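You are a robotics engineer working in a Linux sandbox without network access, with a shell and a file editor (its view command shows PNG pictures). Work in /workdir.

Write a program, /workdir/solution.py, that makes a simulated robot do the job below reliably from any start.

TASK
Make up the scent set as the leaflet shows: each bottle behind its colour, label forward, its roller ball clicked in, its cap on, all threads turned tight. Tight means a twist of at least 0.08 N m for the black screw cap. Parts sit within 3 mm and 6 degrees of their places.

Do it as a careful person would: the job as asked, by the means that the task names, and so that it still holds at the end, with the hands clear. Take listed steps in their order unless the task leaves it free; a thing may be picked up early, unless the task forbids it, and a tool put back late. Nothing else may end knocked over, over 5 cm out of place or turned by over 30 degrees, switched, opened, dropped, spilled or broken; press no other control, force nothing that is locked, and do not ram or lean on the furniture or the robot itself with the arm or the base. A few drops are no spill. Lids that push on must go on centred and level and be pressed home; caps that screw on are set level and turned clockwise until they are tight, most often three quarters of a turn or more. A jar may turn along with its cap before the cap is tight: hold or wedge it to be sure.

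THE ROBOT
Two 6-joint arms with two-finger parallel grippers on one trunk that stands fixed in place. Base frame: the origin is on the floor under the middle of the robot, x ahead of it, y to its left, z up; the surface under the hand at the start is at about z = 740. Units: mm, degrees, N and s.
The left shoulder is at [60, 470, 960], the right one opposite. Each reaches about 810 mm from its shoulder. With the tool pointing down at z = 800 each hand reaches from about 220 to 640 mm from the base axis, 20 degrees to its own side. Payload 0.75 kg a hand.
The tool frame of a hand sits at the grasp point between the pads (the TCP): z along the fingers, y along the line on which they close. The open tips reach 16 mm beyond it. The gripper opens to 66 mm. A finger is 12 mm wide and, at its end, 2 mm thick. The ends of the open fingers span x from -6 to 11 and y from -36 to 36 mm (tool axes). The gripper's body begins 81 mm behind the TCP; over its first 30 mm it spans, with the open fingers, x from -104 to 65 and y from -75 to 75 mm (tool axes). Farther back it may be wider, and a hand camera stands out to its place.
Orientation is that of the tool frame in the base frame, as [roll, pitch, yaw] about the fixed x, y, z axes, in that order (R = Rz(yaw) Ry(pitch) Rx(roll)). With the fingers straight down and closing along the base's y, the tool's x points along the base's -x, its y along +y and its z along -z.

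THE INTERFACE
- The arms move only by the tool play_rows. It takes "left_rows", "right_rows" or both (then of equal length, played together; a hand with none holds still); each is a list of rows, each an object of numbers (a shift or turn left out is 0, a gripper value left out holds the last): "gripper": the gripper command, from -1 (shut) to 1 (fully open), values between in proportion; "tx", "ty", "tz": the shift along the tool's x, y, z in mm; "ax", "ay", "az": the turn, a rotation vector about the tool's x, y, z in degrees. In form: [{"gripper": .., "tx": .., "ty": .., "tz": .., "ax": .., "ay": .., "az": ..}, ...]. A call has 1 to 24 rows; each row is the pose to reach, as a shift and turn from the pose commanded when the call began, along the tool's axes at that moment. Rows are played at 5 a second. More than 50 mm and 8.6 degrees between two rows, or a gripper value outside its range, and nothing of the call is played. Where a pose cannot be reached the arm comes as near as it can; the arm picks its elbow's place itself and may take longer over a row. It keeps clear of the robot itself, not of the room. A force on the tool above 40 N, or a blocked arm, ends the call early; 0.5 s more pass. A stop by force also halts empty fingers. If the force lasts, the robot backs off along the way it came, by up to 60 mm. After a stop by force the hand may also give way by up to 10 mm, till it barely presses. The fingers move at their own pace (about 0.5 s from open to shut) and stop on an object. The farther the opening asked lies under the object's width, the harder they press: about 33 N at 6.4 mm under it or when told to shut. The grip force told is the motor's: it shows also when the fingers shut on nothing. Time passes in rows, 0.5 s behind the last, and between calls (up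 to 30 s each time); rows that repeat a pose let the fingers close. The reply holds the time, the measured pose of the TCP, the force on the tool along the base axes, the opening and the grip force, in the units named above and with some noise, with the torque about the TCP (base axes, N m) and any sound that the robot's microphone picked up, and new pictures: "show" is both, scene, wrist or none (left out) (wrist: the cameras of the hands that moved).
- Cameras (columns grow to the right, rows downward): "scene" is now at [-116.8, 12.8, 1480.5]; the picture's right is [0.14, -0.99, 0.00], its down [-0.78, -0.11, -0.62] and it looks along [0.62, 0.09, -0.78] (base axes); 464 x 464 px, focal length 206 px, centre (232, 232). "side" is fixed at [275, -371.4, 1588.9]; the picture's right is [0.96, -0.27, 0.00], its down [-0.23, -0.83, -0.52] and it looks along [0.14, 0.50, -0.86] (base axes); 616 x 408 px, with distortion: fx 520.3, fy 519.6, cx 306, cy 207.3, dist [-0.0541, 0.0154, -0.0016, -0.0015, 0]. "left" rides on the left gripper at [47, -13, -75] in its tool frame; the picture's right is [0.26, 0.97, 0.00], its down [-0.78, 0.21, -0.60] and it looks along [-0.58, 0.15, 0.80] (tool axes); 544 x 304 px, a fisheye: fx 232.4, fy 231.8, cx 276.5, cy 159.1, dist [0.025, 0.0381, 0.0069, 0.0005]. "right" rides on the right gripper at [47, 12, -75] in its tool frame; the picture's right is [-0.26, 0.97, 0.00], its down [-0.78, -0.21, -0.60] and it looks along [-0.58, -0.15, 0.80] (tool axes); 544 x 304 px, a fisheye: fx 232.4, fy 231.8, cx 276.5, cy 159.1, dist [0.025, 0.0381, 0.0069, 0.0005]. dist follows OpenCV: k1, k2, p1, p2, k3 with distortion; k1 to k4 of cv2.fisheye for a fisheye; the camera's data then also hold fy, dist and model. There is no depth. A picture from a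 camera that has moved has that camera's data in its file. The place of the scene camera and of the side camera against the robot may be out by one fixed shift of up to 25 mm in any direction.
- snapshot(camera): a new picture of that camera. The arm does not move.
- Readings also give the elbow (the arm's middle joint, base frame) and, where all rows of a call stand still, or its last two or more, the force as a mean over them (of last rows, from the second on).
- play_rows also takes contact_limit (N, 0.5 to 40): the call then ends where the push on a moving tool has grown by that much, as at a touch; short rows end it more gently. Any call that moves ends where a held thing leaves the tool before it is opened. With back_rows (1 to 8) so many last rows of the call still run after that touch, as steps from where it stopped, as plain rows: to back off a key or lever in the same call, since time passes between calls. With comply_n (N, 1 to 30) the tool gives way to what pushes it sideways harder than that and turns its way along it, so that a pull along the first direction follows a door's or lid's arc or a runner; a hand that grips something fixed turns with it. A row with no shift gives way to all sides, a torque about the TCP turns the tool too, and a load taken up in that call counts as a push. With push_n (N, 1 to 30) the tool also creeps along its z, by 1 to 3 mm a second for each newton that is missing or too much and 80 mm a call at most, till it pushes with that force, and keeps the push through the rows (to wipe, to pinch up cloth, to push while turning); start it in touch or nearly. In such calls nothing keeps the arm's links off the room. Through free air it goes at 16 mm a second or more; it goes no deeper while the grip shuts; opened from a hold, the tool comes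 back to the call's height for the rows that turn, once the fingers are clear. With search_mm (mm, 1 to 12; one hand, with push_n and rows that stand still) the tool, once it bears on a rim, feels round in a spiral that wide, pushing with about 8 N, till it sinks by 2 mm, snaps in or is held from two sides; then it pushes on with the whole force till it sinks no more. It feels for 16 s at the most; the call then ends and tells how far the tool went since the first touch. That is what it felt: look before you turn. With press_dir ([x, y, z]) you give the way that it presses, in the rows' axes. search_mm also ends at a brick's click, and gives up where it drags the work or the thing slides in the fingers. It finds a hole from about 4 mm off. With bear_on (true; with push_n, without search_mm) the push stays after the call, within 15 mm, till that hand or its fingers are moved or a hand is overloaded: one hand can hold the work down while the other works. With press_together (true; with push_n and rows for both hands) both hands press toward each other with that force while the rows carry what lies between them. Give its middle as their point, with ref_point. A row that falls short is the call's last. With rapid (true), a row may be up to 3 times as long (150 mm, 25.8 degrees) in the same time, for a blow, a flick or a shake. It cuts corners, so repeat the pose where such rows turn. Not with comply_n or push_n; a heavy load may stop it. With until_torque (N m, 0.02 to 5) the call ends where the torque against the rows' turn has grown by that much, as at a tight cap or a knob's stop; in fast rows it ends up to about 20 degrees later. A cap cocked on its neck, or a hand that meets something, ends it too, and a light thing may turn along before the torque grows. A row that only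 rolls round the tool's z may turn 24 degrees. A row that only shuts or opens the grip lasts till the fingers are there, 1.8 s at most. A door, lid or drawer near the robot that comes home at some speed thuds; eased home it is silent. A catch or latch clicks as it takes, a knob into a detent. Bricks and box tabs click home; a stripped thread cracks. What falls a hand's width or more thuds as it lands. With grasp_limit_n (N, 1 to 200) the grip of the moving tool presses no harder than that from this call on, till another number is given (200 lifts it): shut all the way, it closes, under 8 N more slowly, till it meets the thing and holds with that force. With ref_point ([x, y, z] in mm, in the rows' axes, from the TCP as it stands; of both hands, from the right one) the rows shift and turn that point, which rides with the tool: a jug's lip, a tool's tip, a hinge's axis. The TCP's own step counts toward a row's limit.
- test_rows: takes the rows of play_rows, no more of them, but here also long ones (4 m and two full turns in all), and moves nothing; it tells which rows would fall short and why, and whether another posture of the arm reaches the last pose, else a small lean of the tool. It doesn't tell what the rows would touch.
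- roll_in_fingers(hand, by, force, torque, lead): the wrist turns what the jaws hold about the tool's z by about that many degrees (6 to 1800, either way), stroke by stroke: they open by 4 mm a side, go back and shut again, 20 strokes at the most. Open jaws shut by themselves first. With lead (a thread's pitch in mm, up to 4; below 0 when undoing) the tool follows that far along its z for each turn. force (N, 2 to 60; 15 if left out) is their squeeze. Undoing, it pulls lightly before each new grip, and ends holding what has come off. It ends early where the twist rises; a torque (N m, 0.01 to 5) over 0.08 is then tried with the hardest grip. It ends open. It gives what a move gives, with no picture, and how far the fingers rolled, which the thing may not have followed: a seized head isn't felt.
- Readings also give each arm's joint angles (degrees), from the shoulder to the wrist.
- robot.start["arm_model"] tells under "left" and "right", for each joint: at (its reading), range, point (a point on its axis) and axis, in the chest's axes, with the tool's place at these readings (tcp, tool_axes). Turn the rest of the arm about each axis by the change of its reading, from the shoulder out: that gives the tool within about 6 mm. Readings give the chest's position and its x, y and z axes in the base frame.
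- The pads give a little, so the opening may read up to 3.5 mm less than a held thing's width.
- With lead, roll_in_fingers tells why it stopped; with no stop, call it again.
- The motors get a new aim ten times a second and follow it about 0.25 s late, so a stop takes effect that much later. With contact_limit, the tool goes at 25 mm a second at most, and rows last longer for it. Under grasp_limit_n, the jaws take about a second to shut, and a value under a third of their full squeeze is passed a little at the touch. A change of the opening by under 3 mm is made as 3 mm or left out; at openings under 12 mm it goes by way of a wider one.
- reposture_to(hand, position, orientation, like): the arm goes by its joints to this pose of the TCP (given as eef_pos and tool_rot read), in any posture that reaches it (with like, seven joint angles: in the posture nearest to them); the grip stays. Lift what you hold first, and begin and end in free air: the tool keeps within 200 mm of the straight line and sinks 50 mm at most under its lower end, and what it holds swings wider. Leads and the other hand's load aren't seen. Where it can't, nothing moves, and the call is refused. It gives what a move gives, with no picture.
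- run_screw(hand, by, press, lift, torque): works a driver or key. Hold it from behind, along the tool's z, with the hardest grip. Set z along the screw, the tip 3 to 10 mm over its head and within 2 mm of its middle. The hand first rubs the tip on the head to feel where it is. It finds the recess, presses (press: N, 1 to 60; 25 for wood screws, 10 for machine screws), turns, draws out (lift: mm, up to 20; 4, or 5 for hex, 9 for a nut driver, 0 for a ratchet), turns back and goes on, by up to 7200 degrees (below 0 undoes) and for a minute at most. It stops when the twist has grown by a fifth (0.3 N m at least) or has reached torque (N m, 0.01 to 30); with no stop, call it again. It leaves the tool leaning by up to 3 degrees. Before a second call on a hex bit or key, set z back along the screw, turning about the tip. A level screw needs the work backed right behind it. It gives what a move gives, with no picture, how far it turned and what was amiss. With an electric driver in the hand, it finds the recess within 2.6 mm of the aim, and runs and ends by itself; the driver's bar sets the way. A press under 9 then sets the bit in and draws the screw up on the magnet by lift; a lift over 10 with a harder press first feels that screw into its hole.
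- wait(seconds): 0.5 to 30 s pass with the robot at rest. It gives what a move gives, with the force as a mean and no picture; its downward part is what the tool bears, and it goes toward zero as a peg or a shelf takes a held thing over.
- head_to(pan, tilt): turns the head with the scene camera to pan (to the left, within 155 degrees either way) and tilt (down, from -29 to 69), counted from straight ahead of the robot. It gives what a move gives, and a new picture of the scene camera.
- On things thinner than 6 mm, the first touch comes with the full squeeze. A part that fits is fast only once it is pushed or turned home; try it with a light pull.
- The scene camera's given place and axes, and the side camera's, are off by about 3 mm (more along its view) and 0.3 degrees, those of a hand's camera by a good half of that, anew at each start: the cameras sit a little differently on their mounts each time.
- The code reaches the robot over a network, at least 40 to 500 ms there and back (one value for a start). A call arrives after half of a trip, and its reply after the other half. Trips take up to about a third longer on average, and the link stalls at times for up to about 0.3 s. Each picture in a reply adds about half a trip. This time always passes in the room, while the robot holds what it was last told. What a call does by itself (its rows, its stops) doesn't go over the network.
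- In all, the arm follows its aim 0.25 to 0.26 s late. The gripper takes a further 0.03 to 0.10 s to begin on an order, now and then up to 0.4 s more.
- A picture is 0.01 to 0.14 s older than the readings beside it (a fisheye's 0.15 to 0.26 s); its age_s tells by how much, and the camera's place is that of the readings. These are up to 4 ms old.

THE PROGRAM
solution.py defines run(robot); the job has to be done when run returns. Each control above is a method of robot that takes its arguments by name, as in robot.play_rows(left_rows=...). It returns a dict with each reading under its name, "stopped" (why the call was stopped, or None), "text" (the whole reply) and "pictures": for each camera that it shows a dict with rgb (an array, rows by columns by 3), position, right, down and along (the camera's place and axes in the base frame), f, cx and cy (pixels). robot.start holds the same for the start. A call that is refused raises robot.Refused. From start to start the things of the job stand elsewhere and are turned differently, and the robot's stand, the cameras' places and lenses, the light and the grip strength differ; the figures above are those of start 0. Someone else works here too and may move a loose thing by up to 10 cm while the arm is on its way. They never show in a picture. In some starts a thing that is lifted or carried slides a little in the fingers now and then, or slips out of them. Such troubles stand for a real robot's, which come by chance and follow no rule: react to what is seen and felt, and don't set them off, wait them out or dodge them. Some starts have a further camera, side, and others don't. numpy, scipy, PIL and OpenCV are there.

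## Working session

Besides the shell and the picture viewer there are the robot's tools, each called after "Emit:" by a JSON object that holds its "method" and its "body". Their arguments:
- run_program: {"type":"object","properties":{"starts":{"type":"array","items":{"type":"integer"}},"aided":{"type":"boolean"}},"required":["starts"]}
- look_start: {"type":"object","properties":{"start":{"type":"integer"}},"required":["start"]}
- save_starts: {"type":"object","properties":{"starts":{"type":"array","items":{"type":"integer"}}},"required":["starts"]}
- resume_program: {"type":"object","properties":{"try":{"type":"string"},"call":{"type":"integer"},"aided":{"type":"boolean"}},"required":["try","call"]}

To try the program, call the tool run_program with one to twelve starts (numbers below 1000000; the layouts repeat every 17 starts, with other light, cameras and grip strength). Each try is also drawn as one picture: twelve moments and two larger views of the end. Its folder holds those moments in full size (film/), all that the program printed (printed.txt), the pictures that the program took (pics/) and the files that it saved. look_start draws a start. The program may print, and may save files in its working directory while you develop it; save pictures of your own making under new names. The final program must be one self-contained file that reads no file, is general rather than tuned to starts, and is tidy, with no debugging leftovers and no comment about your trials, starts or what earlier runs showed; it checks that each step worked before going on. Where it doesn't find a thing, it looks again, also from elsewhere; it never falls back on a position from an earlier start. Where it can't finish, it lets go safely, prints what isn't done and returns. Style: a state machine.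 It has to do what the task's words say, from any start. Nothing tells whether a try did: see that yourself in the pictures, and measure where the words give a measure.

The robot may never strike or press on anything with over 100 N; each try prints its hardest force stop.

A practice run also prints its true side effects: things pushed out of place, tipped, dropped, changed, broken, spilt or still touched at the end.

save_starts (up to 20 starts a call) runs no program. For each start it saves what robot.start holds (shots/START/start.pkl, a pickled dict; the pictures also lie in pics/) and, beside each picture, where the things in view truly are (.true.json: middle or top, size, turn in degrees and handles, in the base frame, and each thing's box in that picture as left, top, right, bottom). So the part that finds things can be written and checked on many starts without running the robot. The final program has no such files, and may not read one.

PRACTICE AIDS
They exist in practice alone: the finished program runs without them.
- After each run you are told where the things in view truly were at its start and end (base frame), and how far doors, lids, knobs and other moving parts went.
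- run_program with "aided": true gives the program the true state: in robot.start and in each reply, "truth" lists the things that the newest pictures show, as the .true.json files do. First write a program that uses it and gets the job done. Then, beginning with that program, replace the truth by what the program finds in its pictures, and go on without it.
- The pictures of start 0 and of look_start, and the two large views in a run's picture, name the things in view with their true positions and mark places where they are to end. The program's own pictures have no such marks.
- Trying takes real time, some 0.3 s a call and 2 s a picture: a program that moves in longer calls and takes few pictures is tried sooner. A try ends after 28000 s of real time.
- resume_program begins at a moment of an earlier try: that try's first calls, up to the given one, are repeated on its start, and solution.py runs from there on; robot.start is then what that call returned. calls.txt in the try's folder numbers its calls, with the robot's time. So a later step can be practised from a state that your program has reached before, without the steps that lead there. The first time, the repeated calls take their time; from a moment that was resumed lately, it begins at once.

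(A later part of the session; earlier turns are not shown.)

```bash
cd /workdir && cat parts/50_survey.py parts/55_parts.py
```

```text
# ---------------------------------------------------------------- calibration and the large things

class Survey:
    """A Kalman filter over both arms' joint offsets and camera mounts, the board's pose and the block's pose."""

    SLOTS = {"left": 0, "right": 12, "board": 24, "block": 30}
    JITTER = np.array([0.3, 0.3, 0.3, 0.15, 0.15, 0.1])  # what the arm model leaves unexplained in one picture

    def __init__(self, arms):
        self.arms = arms
        arm = np.array([1.2, 0.6, 0.8, 3, 2, 2.5, 1.7, 1.7, 2.5, 0.2, 0.2, 0.2])
        self.covariance = np.diag(np.r_[arm, arm, np.ones(12)] ** 2)
        self.poses = {}

    def place(self, name, T, spread):
        """Starts afresh with the pose of the board or the block."""
        span = slice(self.SLOTS[name], self.SLOTS[name] + 6)
        self.covariance[span], self.covariance[:, span] = 0, 0
        self.covariance[span, span] = np.diag(np.square(spread))
        self.poses[name] = T

    def doubt(self, name, spread):
        """Allows for the board or the block having moved by about so much."""
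        span = slice(self.SLOTS[name], self.SLOTS[name] + 6)
        self.covariance[span, span] += np.diag(np.square(spread))

    def _rows(self, view, name, T, points, normals):
        arm, first = view.arm, self.SLOTS[view.arm.side]
        rows = np.zeros((len(points), 42))
        about_eye = twist_rows(view, points, normals, view.eye)
        tool = view.tool[:3, :3]
        rows[:, first:first + 6] = -about_eye @ arm.jacobian(view.reading + arm.offsets, view.eye)
        rows[:, first + 6:first + 12] = -about_eye @ block_diag(tool, tool)
        rows[:, self.SLOTS[name]:self.SLOTS[name] + 6] = twist_rows(view, points, normals, T[:3, 3])
        rows[:, 36:] = -twist_rows(view, points, normals, view.tool[:3, 3])
        return rows

    def _state(self, view, change):
        """The camera's pose and the things' poses after a change of the state."""
        arm, first = view.arm, self.SLOTS[view.arm.side]
        offsets, eye = arm.offsets + change[first:first + 6], nudged(arm.eye, change[first + 6:first + 12])
        camera = nudged(arm.forward(view.reading + offsets), change[36:]) @ eye
        return camera, {name: nudged(T, change[self.SLOTS[name]:][:6]) for name, T in self.poses.items()}

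    def update(self, view, name, hiding=(), seen_at=None):
        """Fits a hand camera's view of the board or the block, and takes it in if it agrees. Tells whether it did.

        seen_at is where the thing roughly appears, if that is far from where it is believed to be.
        """
        shape, weight, enough = {"board": (BOARD, 0.5, 0.45), "block": (BLOCK, 1.0, 0.68)}[name]
        prior, change = block_diag(self.covariance, np.diag(self.JITTER ** 2)), np.zeros(42)
        view.refresh()
        free, T = view.free_of(hiding), self.poses[name]
        points, normals = map(np.vstack, list(zip(*shape.edges(T, view.eye, 8.0)))[:2])
        rows = self._rows(view, name, T, points, normals)
        doubt = np.sqrt(np.sum(rows @ prior * rows, axis=1).max())
        if seen_at is not None:
            shift = np.sum((apply(seen_at @ inverse(T), points) - points) * twist_rows(view, points, normals, X)[:, :3], axis=1)
            change, doubt = robust_step(rows, shift, 10.0, prior, change)[0], 4.0
        for reach in [reach for reach in (28, 14, 7) if reach < 5 * doubt] + [4, 2, 2]:
            view.T, poses = self._state(view, change)
            points, normals, offsets, in_sight = shape.measure(view, poses[name], reach, free, 8.0)
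            rows = self._rows(view, name, poses[name], points, normals)
            step, posterior = robust_step(rows * weight, offsets * weight, reach / 4, prior, change)
            change += step
        if np.sum(np.abs(offsets) < 1.2) < enough * max(in_sight, 40):
            view.refresh()
            return False
        self._accept(view, change, posterior)
        return True

    def see_fingers(self, view):
        """Learns how the camera sits on its mount from where it sees the empty fingers."""
        arm, first = view.arm, self.SLOTS[view.arm.side] + 6
        prior, change = block_diag(self.covariance, np.diag(self.JITTER ** 2)), np.zeros(42)
        for reach in (10, 6, 3, 2):
            view.T = nudged(arm.eye, change[first:first + 6])
            outlines = [silhouette((FINGER[0] + Y * view.width / 2) * [1, side, 1], view.eye, 3.0) for side in (-1, 1)]
            points, normals = map(np.vstack, zip(*outlines))
            offsets, _, found = view.find_edges(points, normals, "black", reach, np.ones_like(view.free))
            found &= points[:, 2] > -28
            rows = np.zeros((found.sum(), 42))
            rows[:, first:first + 6] = -twist_rows(view, points[found], normals[found], view.eye)
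            step, posterior = robust_step(rows * 0.3, offsets[found] * 0.3, reach / 10, prior, change)
            change += step
        self._accept(view, change, posterior)

    def _accept(self, view, change, posterior):
        view.T, poses = self._state(view, change)
        self.poses.update(poses)
        self.covariance = posterior[:36, :36]
        for arm in self.arms:
            first = self.SLOTS[arm.side]
            arm.offsets, arm.eye = arm.offsets + change[first:first + 6], nudged(arm.eye, change[first + 6:first + 12])


def best_match(view, layers, z, around, radius, yaws, cell, free=None):
    """Searches a level for a flat pattern.

    layers: (cue, [(x, y, length, width, weight)]), later rectangles drawn over earlier ones.
    Returns the best pose and its score, which is 1 for a perfect match that is all in sight.
    """
    size = max(np.hypot(abs(x) + length / 2, abs(y) + width / 2) for _, parts in layers for x, y, length, width, _ in parts)
    half, wide = int(size / cell) + 1, int((size + radius) / cell) + 1
    gx, gy = np.meshgrid(*[np.arange(-wide, wide + 1) * cell] * 2)
    grid = np.stack([around[0] + gx, around[1] + gy, np.full(gx.shape, z)], -1)
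    seen = view.sample(view.free if free is None else free, grid)
    maps = [((2 * view.sample(view.cue(cue), grid) - 1) * seen).astype(np.float32) for cue, _ in layers]
    px, py = np.meshgrid(*[np.arange(-half, half + 1) * cell] * 2)
    best, best_score = None, -np.inf
    for yaw in yaws:
        c, s, _ = direction(yaw)
        u, v = c * px + s * py, c * py - s * px
        score, total = 0, 0
        for image, (_, parts) in zip(maps, layers):
            pattern = np.zeros(px.shape, np.float32)
            for x, y, length, width, weight in parts:
                pattern[(np.abs(u - x) <= length / 2) & (np.abs(v - y) <= width / 2)] = weight
            score = score + cv2.matchTemplate(image, pattern, cv2.TM_CCORR)
            total += np.abs(pattern).sum()
        _, top, _, (i, j) = cv2.minMaxLoc(score / total)
        if top > best_score:
            best, best_score = upright(grid[j + half, i + half], yaw), top
    return best, best_score


BOARD_PATTERN = [("blue", [(0, 0, 250, 660, -1), (0, 0, 190, 600, 1)])]
BLOCK_PATTERN = [("white", [(0, 0, BLOCK_LENGTH + 30, BLOCK_WIDTH + 30, -0.5), (0, 0, BLOCK_LENGTH, BLOCK_WIDTH, 1)]
                  + [(*POCKETS[c][:2], 30, 30, -1) for c in COLOURS] + [(*PATCHES[c][:2], 30, 14, -1) for c in COLOURS])]
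BLOCK_PATTERN += [(c, [(*PATCHES[c][:2], 28, 12, 3)]) for c in COLOURS]


# ---------------------------------------------------------------- the small parts

class Part:
    """A bottle, roller ball or cap whose pose is known. It moves with the estimate of the thing that it is tied to."""

    def __init__(self, kind, T):
        self.kind, self._local, self._poses, self._base = kind, T, {"room": pose()}, "room"
        self.votes = np.zeros(len(kind.aliases))  # for each of the poses that share its outline

    @property
    def T(self):
        return self._poses[self._base] @ self._local

    @T.setter
    def T(self, T):
        self._local = inverse(self._poses[self._base]) @ T

    def tie_to(self, poses, name):
        self._local, self._poses, self._base = inverse(poses[name]) @ self.T, poses, name

    @property
    def middle(self):
        return apply(self.T, Z * self.kind.height / 2)

    @property
    def tilt(self):
        return angle_between(self.T[:3, 2], Z)

    @property
    def corners(self):
        return self.kind.shape.corners(self.T)

    @property
    def sure(self):
        """Whether it is known which face bears the label, or which end is open."""
        return len(self.votes) == 1 or self.votes[0] - self.votes[1:].max() > 0.6

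    def marks(self):
        """For each alias, the middle of the face that would bear the label or the opening, and that face's normal."""
        middle, normal = (np.zeros(3), -Z) if self.kind is CAP else (np.array([0, -14, 43]), -Y)
        return [(apply(self.T @ alias, middle), (self.T @ alias)[:3, :3] @ normal) for alias in self.kind.aliases]

    def read_marks(self, view, free):
        """Lets a view vote on where the label or the opening is, and renames the axes to suit."""
        if len(self.votes) == 1:
            return
        for i, (alias, (middle, normal)) in enumerate(zip(self.kind.aliases, self.marks())):
            facing = unit(view.eye - middle) @ normal
            points = apply(self.T @ alias, MOUTH_POINTS if self.kind is CAP else LABEL_POINTS)
            seen = view.sample(free, points) > 0
            if facing < 0.27 or seen.mean() < 0.7 or norm(view.eye - middle) > 280:
                continue
            if self.kind is CAP:
                inner, rim = np.split(view.sample(view.value, points), 2)
                evidence = (0.47 - np.median(inner) / max(np.median(rim), 0.01)) / 0.12
            else:
                evidence = (0.18 - np.median(view.sample(view.saturation, points)[seen])) / 0.07
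            self.votes[i] += np.clip(evidence, -1, 1) * min(1, facing / 0.5)
        best = int(np.argmax(self.votes))
        self.T, self.votes = self.T @ self.kind.aliases[best], np.roll(self.votes, -best)

    def solids(self):
        kind = self.kind
        if kind is ROLLER:
            return [Solid(self.T, 16, 16, PLUG, 23, 8), Solid(self.T, 11, 11, 0, PLUG, 5.5)]
        if kind is CAP:
            return [Solid(self.T, 26, 26, 0, kind.height, 13)]
        return [Solid(self.T, 28, 28, 0, SHOULDER, 3), Solid(self.T, 17, 17, SHOULDER, NECK_TOP, 8.5)]


class Bench:
    """What is known of everything on the table."""

    def __init__(self, survey):
        self.survey, self.loose = survey, []
        self.stacks = {colour: [] for colour in COLOURS}  # the parts that are in place, from the bottle upwards

    @property
    def board(self):
        return self.survey.poses["board"]

    @property
    def block(self):
        return self.survey.poses["block"]

    @property
    def placed(self):
        return [part for stack in self.stacks.values() for part in stack]

    @property
    def parts(self):
        return self.loose + self.placed

    def add(self, part, colour=None):
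        """Takes note of a part that lies loose, or that is in its place for this colour."""
        part.tie_to(self.survey.poses, "block" if colour else "board")
        (self.stacks[colour] if colour else self.loose).append(part)

    def place_for(self, kind, colour):
        """Where a part of this colour's bottle belongs."""
        if not kind.round:
            return self.block @ pose(POCKETS[colour] - Z * POCKET_DEPTH)
        return self.stacks[colour][0].T @ pose(Z * (NECK_TOP - PLUG if kind is ROLLER else SHOULDER))

    def ground(self, points):
        """The height of the surface under these points, and whether that is the rack."""
        def over(T, length, width):
            return np.all(np.abs(apply(inverse(T), points)[..., :2]) < [length / 2, width / 2], axis=-1)
        rack = over(self.board @ RACK_ON_BOARD, RACK_LENGTH, RACK_WIDTH)
        z = np.where(over(self.board, BOARD_DEPTH + 4, BOARD_LENGTH + 4), self.board[2, 3], TABLE_Z) + rack * RACK_HEIGHT
        return np.where(over(self.block, BLOCK_LENGTH, BLOCK_WIDTH), self.block[2, 3], z), rack

    def rest_pose(self, kind, middle, heading=None):
        """The pose of a part that stands with its middle over this point, or lies there with its top to the heading."""
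        z, in_rack = self.ground(np.asarray(middle, float))
        if heading is None:
            return upright([middle[0], middle[1], z - PLUG * (in_rack and kind is ROLLER)])
        return pose([middle[0], middle[1], z + kind.radius], rot(Z * heading) @ rot(Y * 90)) @ pose(-Z * kind.height / 2)

    def sights(self, part, views, held=()):
        """The views that are near enough to the part, each with the pixels where nothing known stands before it."""
        sights = []
        for view in views:
            distance = norm(part.middle - view.eye)
            if distance < 360 and view.sample(view.free, np.vstack(part.corners)).any():
                bodies = [corners for other in self.parts if norm(other.middle - part.middle) > 14
                          and norm(other.middle - view.eye) < distance + 5 for corners in other.corners] + list(held)
                if part.middle[2] < self.block[2, 3] - 5 and self._behind_block(view.eye, part.middle):
                    bodies += BLOCK.corners(self.block)
                sights.append((view, view.free_of(bodies)))
        return sights

    def _behind_block(self, eye, point):
        ray = np.linspace(point, eye, 60)
        solid = Solid(self.block, BLOCK_LENGTH, BLOCK_WIDTH, -BLOCK_HEIGHT, 0)
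        return solid.distance(ray).min() < solid.distance(point) - 1

    def fit_resting(self, part, sights, doubt, reaches=(8, 4, 2, 2)):
        """Fits a part that stands or lies. Returns its pose and how well it agrees with the pictures."""
        lying = part.tilt > 45
        spread = [doubt, doubt, 1.0, 1.0 * lying, 1.0 * lying, 15 * (lying or not part.kind.round)]
        sunk = self.ground(part.middle)[0] - part.T[2, 3]
        return part.kind.shape.fit(part.T, sights, spread, reaches, part.middle, sunk * (sunk > 4))

    def search(self, kind, views):
        """The loose parts of a kind that these views show and that are not known yet, the surest first."""
        found = []
        for seed in self._seeds(kind, views):
            if any(norm((part.middle - seed)[:2]) < part.kind.radius + 3 for part in self.parts + [f[1] for f in found]):
                continue
            score, part = self._explain(kind, seed, views)
            if score > 0.55:
                found.append((score, part))
        fresh = []
        for _, part in sorted(found, key=lambda item: -item[0]):
            if all(min(s.distance(part.middle) for s in other.solids()) > 0.6 * kind.radius for other in self.parts + fresh):
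                fresh.append(part)
        return fresh

    def _seeds(self, kind, views, cell=3.0):
        """The places where the kind's cue gathers, in all views at once."""
        x, y = np.meshgrid(np.arange(-360, BOARD_DEPTH / 2 + 25, cell), np.arange(-450, 420, cell))
        grid = apply(self.board, np.stack([x, y, 0 * x], -1))
        ground, in_rack = self.ground(grid)
        known = [corners for part in self.parts for corners in part.corners]
        frees = [view.free_of(known + (BLOCK.corners(self.block) if kind is ROLLER else [])) for view in views]
        seeds = []
        for height in {kind.radius, 0.5 * kind.height if kind.round else 50.0}:
            grid[..., 2] = ground + height - PLUG / 2 * in_rack * (kind is ROLLER)
            votes, seen = 0.0, 0.3
            for view, free in zip(views, frees):
                weight = view.sample(free, grid) * (np.linalg.norm(grid - view.eye, axis=-1) < 360)
                votes, seen = votes + view.sample(view.cue(kind.cue), grid) * weight, seen + weight
            votes = (votes / seen * (grid[..., 0] > 170)).astype(np.float32)
            votes = cv2.GaussianBlur(votes, (0, 0), 0.5 * kind.radius / cell) - cv2.GaussianBlur(votes, (0, 0), 2 * kind.radius / cell)
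            peaks = (votes > 0.12) & (votes == cv2.dilate(votes, np.ones((5, 5), np.uint8)))
            seeds += zip(votes[peaks], grid[peaks])
        return [seed for _, seed in sorted(seeds, key=lambda item: -item[0])[:8 + 4 * kind.count]]

    def _explain(self, kind, seed, views):
        """The standing or lying part near a seed that fits the views best, with its score."""
        sights = self.sights(Part(kind, self.rest_pose(kind, seed)), views)
        standing = [self.rest_pose(kind, seed) @ pose(R=rot(Z * yaw)) for yaw in ([0] if kind.round else [0, 30, 60])]
        lying = [self.rest_pose(kind, seed, heading) for heading in range(0, 180 if kind is CAP else 360, 30)]
        best = (0.0, None)
        for guesses in (standing, lying) if sights else ():
            rough = [self.fit_resting(Part(kind, T), sights, 8, (10, 5)) for T in guesses]
            for T, _ in sorted(rough, key=lambda item: -item[1])[:3]:
                T, score = self.fit_resting(Part(kind, T), sights, 4, (4, 2, 2))
                best = max(best, (score * (self._filled(Part(kind, T), sights) > 0.45), Part(kind, T)), key=lambda item: item[0])
            if best[0] > 0.8:
                break
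        return best

    @staticmethod
    def _filled(part, sights):
        """How much of the part's inside shows its cue."""
        kind = part.kind
        heights = (10, 16) if kind is ROLLER else np.linspace(0.15, 0.8, 4) * kind.height
        points = apply(part.T, np.vstack([ring(0.75 * kind.radius, z, 8) for z in heights]))
        seen = [view.sample(view.cue(kind.cue), points)[view.sample(free, points) > 0] for view, free in sights]
        return float(np.concatenate(seen).mean()) if sum(map(len, seen)) else 0.0
```

```bash
cd /workdir && cat parts/60_plan.py parts/65_hand.py
```

```text
# ---------------------------------------------------------------- planning

PINCH = np.array([1.0, 0, 13])  # the point of the tool at which the pads bear
HOVER = 45.0  # how far back the tool stands for a look at what it is about to take
FINGER_GAP = 6.0  # between a part and each open finger

FINGER_POINTS = np.vstack([np.linspace(corners[:2], corners[2:], 5).reshape(-1, 3) for piece, count in zip(FINGER, (14, 4))
                           for corners in np.linspace(piece[:4], piece[-4:], count)])
PALM_POINTS = np.vstack([[[x, y, -76] for x in np.linspace(-108, 69, 13) for y in np.linspace(-79, 79, 11)],
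                         box(44, 70, -68, -66) + X * 47, box(177, 158, -135, -111) - X * 19.5, ring(60, -200, 8)])

Move = namedtuple("Move", "cost arm grip target")  # grip: the tool's pose in the part's axes; target: the part's next pose


def hand_points(opening):
    finger = FINGER_POINTS + Y * opening / 2
    return np.vstack([finger, finger * [1, -1, 1], PALM_POINTS])


def gap_to(solids, points):
    """The least distance of the points from the solids, as far as it is under 40 mm."""
    low, high = points.min(0) - 40, points.max(0) + 40
    near = [s for s in solids if np.all((s.centre + s.radius > low) & (s.centre - s.radius < high))]
    return min([40.0] + [float(s.distance(points).min()) for s in near])


class Planner:
    """Chooses the arm, the grip and the way."""

    def __init__(self, bench, arms):
        self.bench, self.arms = bench, arms

    def surfaces(self, block=True):
        """What the fingertips may come close to."""
        board = self.bench.board
        solids = [Solid(pose(Z * TABLE_Z), 3000, 3000, -500, 0), Solid(board, BOARD_DEPTH, BOARD_LENGTH, -BOARD_HEIGHT, 0),
                  Solid(board @ RACK_ON_BOARD, RACK_LENGTH, RACK_WIDTH, 0, RACK_HEIGHT)]
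        return solids + [Solid(self.bench.block, BLOCK_LENGTH, BLOCK_WIDTH, -BLOCK_HEIGHT, 0)] * block

    def things(self, without=()):
        """What the hand has to keep well away from: the parts, and the leaflet that leans behind the board."""
        leaflet = Solid(self.bench.board @ pose([125, 0, -BOARD_HEIGHT], rot(Y * 20)), 30, 500, 0, 300)
        return [solid for part in self.bench.parts if part not in without for solid in part.solids()] + [leaflet]

    def rate(self, arm, tool, opening, surfaces, things):
        """What it costs to bring the open hand to this pose and away again; infinite where that cannot be done."""
        hand = hand_points(opening)
        points = apply(tool, hand)
        if gap_to(surfaces, points) < 1.2:
            return np.inf
        q = arm.solve(tool)
        if q is None or any(arm.within_range(arm.refine(T, q)) is None for T in (backed(tool, HOVER), shifted(tool, Z * 35))):
            return np.inf
        gap = gap_to(things, np.vstack([points] + [apply(backed(tool, back), hand) for back in (HOVER / 2, HOVER)]))
        if gap < 2.5:
            return np.inf
        return 6 / gap + 3 * ramp(q[2], 80, 33) ** 2 + ramp(q[4], 35, 20) + abs(q[3]) / 90 + (q[5] / 200) ** 2

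    # parts

    def plan(self, part, goal, below):
        """The next move that takes a part to its goal on the parts below: straight there, or else to a better spot."""
        kind, rated = part.kind, {}
        surfaces, things = self.surfaces(), self.things([part] + below)

        def rate(arm, tool):
            key = (arm.side, tool.round(2).tobytes())
            if key not in rated:
                rated[key] = self.rate(arm, tool, 2 * (kind.radius + FINGER_GAP), surfaces, things)
            return rated[key]

        move = self._best_move(kind, part.T, [goal], kind.steepest, rate)
        for spot in self._free_spots(part) if move is None else ():
            standing = [spun(self.bench.rest_pose(kind, spot), yaw) for yaw in range(0, 360, 360 if kind.round else 30)]
            standing = [T for T in standing if self._best_move(kind, T, [goal], kind.steepest, rate)]
            move = self._best_move(kind, part.T, standing, 144, rate)
            if move is None:
                lying = [self.bench.rest_pose(kind, spot, heading) for heading in range(0, 360, 45)]
                lying = [T for T in lying if self._best_move(kind, T, standing[:3], 144, rate)]
                move = self._best_move(kind, part.T, lying, 144, rate, any_face=True)
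            if move:
                break
        return move

    def _best_move(self, kind, T, targets, steepest, rate, any_face=False):
        """The cheapest way to take a part from the pose T to one of the targets, or None."""
        best = Move(np.inf, None, None, None)
        leans = sorted(range(-steepest, steepest + 1, 12), key=abs)
        for lean, height, arm in itertools.product(leans, kind.pinches, self.arms):
            grip = tool_down(Z * height, 0, lean) @ pose(-PINCH)
            base = 0.04 * min(abs(lean), abs(abs(lean) - 90)) + 0.3 * kind.pinches.index(height)
            if base >= best.cost or not targets or not self._spins(kind, targets[0], grip, 90):
                continue
            picks = [(rate(arm, spun(T, spin) @ grip), spin) for spin in self._spins(kind, T, grip, 15 if kind.round else 90)]
            for cost, spin in sorted(picks)[:1 if kind.round else 4]:
                for target in targets if base + cost < best.cost else ():
                    for again in self._spins(kind, target, grip, 15 if kind.round else 90) if kind.round or any_face else [spin]:
                        total = base + cost + rate(arm, spun(target, again) @ grip)
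                        if total < best.cost:
                            best = Move(total, arm, spun(np.eye(4), spin) @ grip, spun(target, again - spin))
        return best if best.arm else None

    @staticmethod
    def _spins(kind, T, grip, step):
        """The turns of a grip about the part's axis at which the fingers close level and point well downwards."""
        tools = {spin: spun(T, spin) @ grip for spin in range(0, 360, step if abs(T[2, 2]) > 0.7 else 90)}
        return [spin for spin, tool in tools.items() if abs(tool[2, 1]) < 0.35 and tool[2, 2] < -0.6]

    def _free_spots(self, part):
        """Level places with room around them, where a part can be set down to be taken anew."""
        board = self.bench.board
        spots = [np.array([x, y, TABLE_Z]) for x in (250, 290) for y in (-300, -230, 170, 240)]
        spots += [apply(board, [x, y, 0]) for x in (-65, -20) for y in range(-120, 121, 40)]
        solids = self.things([part]) + self.surfaces()[2:]
        spots = [spot for spot in spots if gap_to(solids, spot[None] + Z * 5) >= 40 and norm((spot - part.middle)[:2]) > 30]
        return sorted(spots, key=lambda spot: norm(spot - part.middle) + 150 * (spot[2] > TABLE_Z + 1))[:8]

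    # travel

    def route(self, arm, goal, body, step):
        """Joint paths up, across and down to the goal, as low as the hand and its load stay clear."""
        end = arm.solve(goal)
        if end is None:
            end = arm.within_range(arm.refine(goal, arm.q), slack=9)
        if end is None:
            raise Trouble(f"the {arm.side} arm cannot reach a pose")
        solids = self.surfaces() + self.things()
        for level in np.arange(min(arm.p[2], goal[2, 3]), 1100, 12):
            first, last = self._raised(arm, arm.q, level), self._raised(arm, end, level)
            across = arm.sweep(first, last, step)
            postures = np.linspace([first] + across[:-1], across, 2, endpoint=False).reshape(-1, 6).tolist() + [last]
            if all(gap_to(solids, apply(arm.forward(q), body)) > 9 for q in postures):
                break
        up = arm.line(arm.forward(first)) if level > arm.p[2] + 1 else []
        down = arm.line(goal, start=last) if level > goal[2, 3] + 1 else []
        return up, across, down

    @staticmethod
    def _raised(arm, q, level):
        """The posture with the tool lifted to a level, and drawn towards the shoulder if it reaches no higher."""
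        T = arm.forward(q)
        inward = unit((arm.shoulder - T[:3, 3]) * [1, 1, 0])
        for drawn in (0, 4, 8, 16, 32, -16, -32) if level > T[2, 3] else ():
            raised = arm.within_range(arm.refine(shifted(T, Z * (level - T[2, 3]) + inward * drawn), q), slack=4)
            if raised is not None:
                return raised
        return q

    def viewpoint(self, arm, point, offset, heading, lean=0.0):
        """A tool pose that has the point at this offset in the tool's axes, leaning outwards as far as reach asks; or None."""
        outward = np.cross(unit((point - arm.shoulder) * [1, 1, 0]), Z)
        solids = self.surfaces() + self.things()
        for extra in sorted(range(-20, 51, 5), key=abs):
            R = rot(outward * extra) @ tool_down(point, heading, lean)[:3, :3]
            T = pose(point - R @ offset, R)
            if arm.solve(T) is not None and gap_to(solids, apply(T, hand_points(arm.opening))) > 10:
                return T
        return None

    # the block

    def block_is_handy(self):
        """Whether the block lies flat where the right hand can stand upright over every pocket."""
        block = self.bench.block
        tops = [apply(block, POCKETS[colour] + Z * 110) for colour in COLOURS]
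        corners = apply(inverse(self.bench.board), BLOCK.corners(block)[0])
        return (angle_between(block[:3, 2], Z) < 2.5 and corners[:, 0].max() < -BOARD_DEPTH / 2 - 2
                and all(norm((top - self.arms[1].shoulder)[:2]) < 580 and norm((top - self.arms[0].shoulder)[:2]) < 650
                        for top in tops))

    def block_path(self):
        """Places (x, y, yaw) along which the block can slide to the bare table in front of the board."""
        block = self.bench.block
        start = np.array([*block[:2, 3], heading_of(block[:3, 0])])
        solids = self.things(self.bench.placed) + self.surfaces()[2:3]
        outline = rectangle(-Z * 28, X * BLOCK_LENGTH / 2, Y * BLOCK_WIDTH / 2, 7.0, 0.0)[0]

        def places(a, b):
            return np.linspace(a, b, int(norm((b - a) * [1, 1, 2]) / 12) + 2)[1:]

        def cost(path):
            points = [apply(upright([x, y, self.bench.board[2, 3] + BLOCK_HEIGHT], yaw), outline) for x, y, yaw in path]
            gaps = np.array([min(gap_to(solids, P), P[:, 0].min() - 165) for P in points])
            return len(path) + np.sum(np.maximum(35 - gaps, 0) ** 3) / 1500

        paths = []
        for turn in (wrap(90 - start[2]), wrap(-90 - start[2])):
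            end = np.array([*WORKPLACE, start[2] + turn])
            for dx, dy, share in itertools.product((0, -40, -80, -120), (-80, -40, 0, 40), (-0.2, 0, 0.5, 1)):
                via = start + [dx, dy, share * turn]
                paths.append(np.vstack([places(start, via), places(via, end)]))
        return min(sorted(paths, key=len)[:80], key=cost)

    def block_grip(self, path):
        """The arm, the grip on a wall between or beside the pockets, that wall's thickness, and how much of the path it serves."""
        block, things, best = self.bench.block, self.things(self.bench.placed), (np.inf, None)
        walls = [([x, 9], 90, 25) for x in (0, -55, 55)] + [([x, -21], 0, 30) for x in (-27.5, 27.5, -82.5, 82.5)]
        for arm, (site, heading, thickness), flip, lean in itertools.product(self.arms, walls, (0, 180), (0, 15, -15, 30, -30)):
            tip = np.r_[site, -13] + direction(heading + flip) * (2.8 + 0.24 * lean)
            grip = tool_down(tip, heading + flip, lean) @ pose(-Z * 16)
            cost = self.rate(arm, block @ grip, thickness + 2 * FINGER_GAP, self.surfaces(block=False), self.things())
            q, served = arm.solve(block @ grip), 0
            for x, y, yaw in path if cost < np.inf else ():
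                tool = upright([x, y, block[2, 3]], yaw) @ grip
                q = arm.within_range(arm.refine(tool, q))
                if q is None or gap_to(things, apply(tool, hand_points(thickness))) < 5:
                    break
                served += 1
            cost += norm(site) / 30 + abs(lean) / 20 + 8 * (1 - served / len(path)) + 2 * (served < len(path))
            if served >= min(3, len(path)) and cost < best[0]:
                best = (cost, (arm, grip, thickness, path[:served]))
        return best[1]


# ---------------------------------------------------------------- handling

class Hand:
    """An arm with its camera and with the part that it holds."""

    def __init__(self, arm, planner):
        self.arm, self.planner, self.bench = arm, planner, planner.bench
        self.held, self.in_hand = None, None  # the part, and its pose in the tool's axes
        self.parked = False

    def look(self):
        return View(self.arm.robot.snapshot(camera=self.arm.side)["pictures"][self.arm.side], self.arm)

    def go(self, path, opening=None, **options):
        """Follows a joint path through free air."""
        self.parked = False
        reply = self.arm.follow(path, opening, **options)
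        self.check_hold()
        if reply["stopped"]:
            raise Trouble(f"the {self.arm.side} arm was stopped: {reply['stopped']}")

    def move(self, goal, step=40.0, opening=None):
        self.go(self.arm.line(goal, step), opening)

    def travel(self, goal, opening=None):
        """Goes to a pose, over whatever stands in between."""
        body = hand_points(max(self.arm.width, opening or 0))
        if self.held:
            body = np.vstack([body] + self.held.kind.shape.corners(self.in_hand))
        up, across, down = self.planner.route(self.arm, goal, body, 25.0 if self.held else 42.0)
        if up:
            self.go(up)
        self.go(across, opening)
        if down:
            self.move(goal)

    def park(self):
        if not self.parked:
            self.travel(tool_down([330, 440 * self.arm.sign, 990], 0))
            self.parked = True

    def view_of(self, point, distance, heading, lean=0.0):
        """A view of a point from about this far beyond the fingers; None if the arm cannot get there."""
        goal = self.planner.viewpoint(self.arm, point, np.array([-0.15 * distance, 0, distance]), heading, lean)
        if goal is None:
            return None
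        self.travel(goal, None if self.held else Arm.FULL_OPENING)
        return self.look()

    def heading_to(self, point):
        return heading_of(point - self.arm.shoulder)

    # holding

    def check_hold(self):
        if self.held and self.arm.width < min(2 * self.held.kind.radius - 8, 7):
            name, self.held = self.held.kind.name, None
            raise Trouble(f"the {name} is no longer between the fingers")

    def take(self, part, grip):
        """Comes down along the tool's axis on a part that has just been seen, and lifts it."""
        arm, tool, width = self.arm, part.T @ grip, 2 * part.kind.radius
        self.move(backed(tool, part.kind.height - part.kind.pinches[0] + 10), step=15)
        arm.settle(backed(tool, part.kind.height - part.kind.pinches[0] + 10), PINCH, within=2.0, height=5.0)
        self.move(tool, step=9)
        arm.settle(tool, PINCH, within=1.3, height=1.5 if part.kind is ROLLER else 2.5, tries=12)
        arm.rest(0)
        if not width - 6 < arm.width < width + 2:
            self.release(width)
            raise Trouble(f"the fingers did not close on the {part.kind.name}")
        in_hand = inverse(arm.T) @ part.T
        self.held, self.in_hand = part, shifted(in_hand, -Y * apply(in_hand, apply(grip, PINCH))[1])
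        self.bench.loose.remove(part)
        self.move(shifted(arm.T, Z * 25), step=8)

    def see_held(self, view):
        """Measures how the part sits between the fingers."""
        shape, sights = self.held.kind.shape.outlined_by("any"), [(view.in_hand(), view.free)]
        T, score = shape.fit(self.in_hand, sights, [1.5, 0.4, 0.7, 1, 2, 1.5], (4, 2, 2), PINCH)
        self.in_hand = T
        return score

    def tool_for(self, target):
        """The tool pose that puts the held part at the target; a round part keeps the turn about its axis that it has."""
        if self.held.kind.round:
            now = self.arm.T @ self.in_hand
            target = pose(target[:3, 3], rot(np.cross(now[:3, 2], target[:3, 2]) / RAD) @ now[:3, :3])
        return target @ inverse(self.in_hand)

    def height_over(self, target):
        return (self.arm.T @ self.in_hand)[2, 3] - target[2, 3]

    def dip(self, target, start, end, within):
        """Centres the held part a little higher than start over the target, and sinks it to end. Returns the height reached."""
        arm = self.arm
        posture = arm.line(shifted(self.tool_for(target), Z * start))[-1]
        above = arm.forward(arm.dipped(posture, -6))
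        self.move(above, step=10)
        arm.settle(above, self.in_hand[:3, 3], within, height=2.5)
        print("  above", (arm.T @ self.in_hand)[:3, 3] - (above @ self.in_hand)[:3, 3])
        self.go(list(np.linspace(arm.q, arm.dipped(arm.q, self.height_over(target) - end), 5)[1:]), learn=False)
        print("  dipped", (arm.T @ self.in_hand)[:3, 3] - target[:3, 3], arm.force)
        return self.height_over(target)

    def release(self, width):
        """Opens the fingers a little beyond this width and backs away. Returns the part, at the pose where it was left."""
        arm, part = self.arm, self.held
        if part:
            part.T, self.held = arm.T @ self.in_hand, None
        arm.rest()
        arm.rest(width + 2 * FINGER_GAP)
        self.move(backed(arm.T, HOVER), step=15)
        return part

    def drag(self, grip, path):
        """Slides the block, which the fingers hold by a wall, along places (x, y, yaw). Returns whether it got to the last."""
        arm, survey = self.arm, self.bench.survey
        metric, effort, index = np.array([1, 1, 60 * RAD]), 3.0, 0  # a turn counts as the way that the block's weight goes
        first = self.bench.block
        tilt = turn_of(first[:3, :3] @ rot(-Z * heading_of(first[:3, 0])))
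        held = inverse(arm.T) @ first

        def place():
            block = arm.T @ held
            return np.r_[block[:2, 3], path[index][2] + wrap(heading_of(block[:3, 0]) - path[index][2])]

        for _ in range(3 * len(path)):
            now = place()
            while index < len(path) - 1 and norm((path[index] - now) * metric) < 18:
                index += 1
            step = (path[index] - now) * metric
            if norm(step) < 8 or effort > 15:
                break
            way, block = unit(step), arm.T @ held
            goal = now + way * min(norm(step), 25) / metric
            goal = pose([*goal[:2], block[2, 3]], rot(tilt * (1 - index / len(path))) @ rot(Z * goal[2]))
            pull = effort * way * min(1, norm(step) / 20)
            bias = arm.bias_for([*pull[:2], 0], block[:3, 3], Z * pull[2] * 0.06)
            arm.follow(arm.line(goal @ inverse(held), 8), bias=bias, learn=False)
            if arm.width < 15:
                break
            gone = (place() - now) * metric @ way
            effort = max(0.0, effort + np.clip((min(norm(step), 25) - gone) / 12, -2, 1.5))
            view = self.look()
            seen, score = BLOCK.fit(arm.T @ held, [(view, view.free)], [2, 2, 2, 4, 4, 3], (10, 5, 2, 2), apply(arm.T, PINCH))
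            print("  drag", index, len(path), place(), gone, effort, score)
            if score > 0.6:
                held = inverse(arm.T) @ seen
        arm.rest()
        survey.place("block", arm.T @ held, [4, 4, 4, 4, 4, 4])
        return norm((path[-1] - place()) * metric) < 12
```

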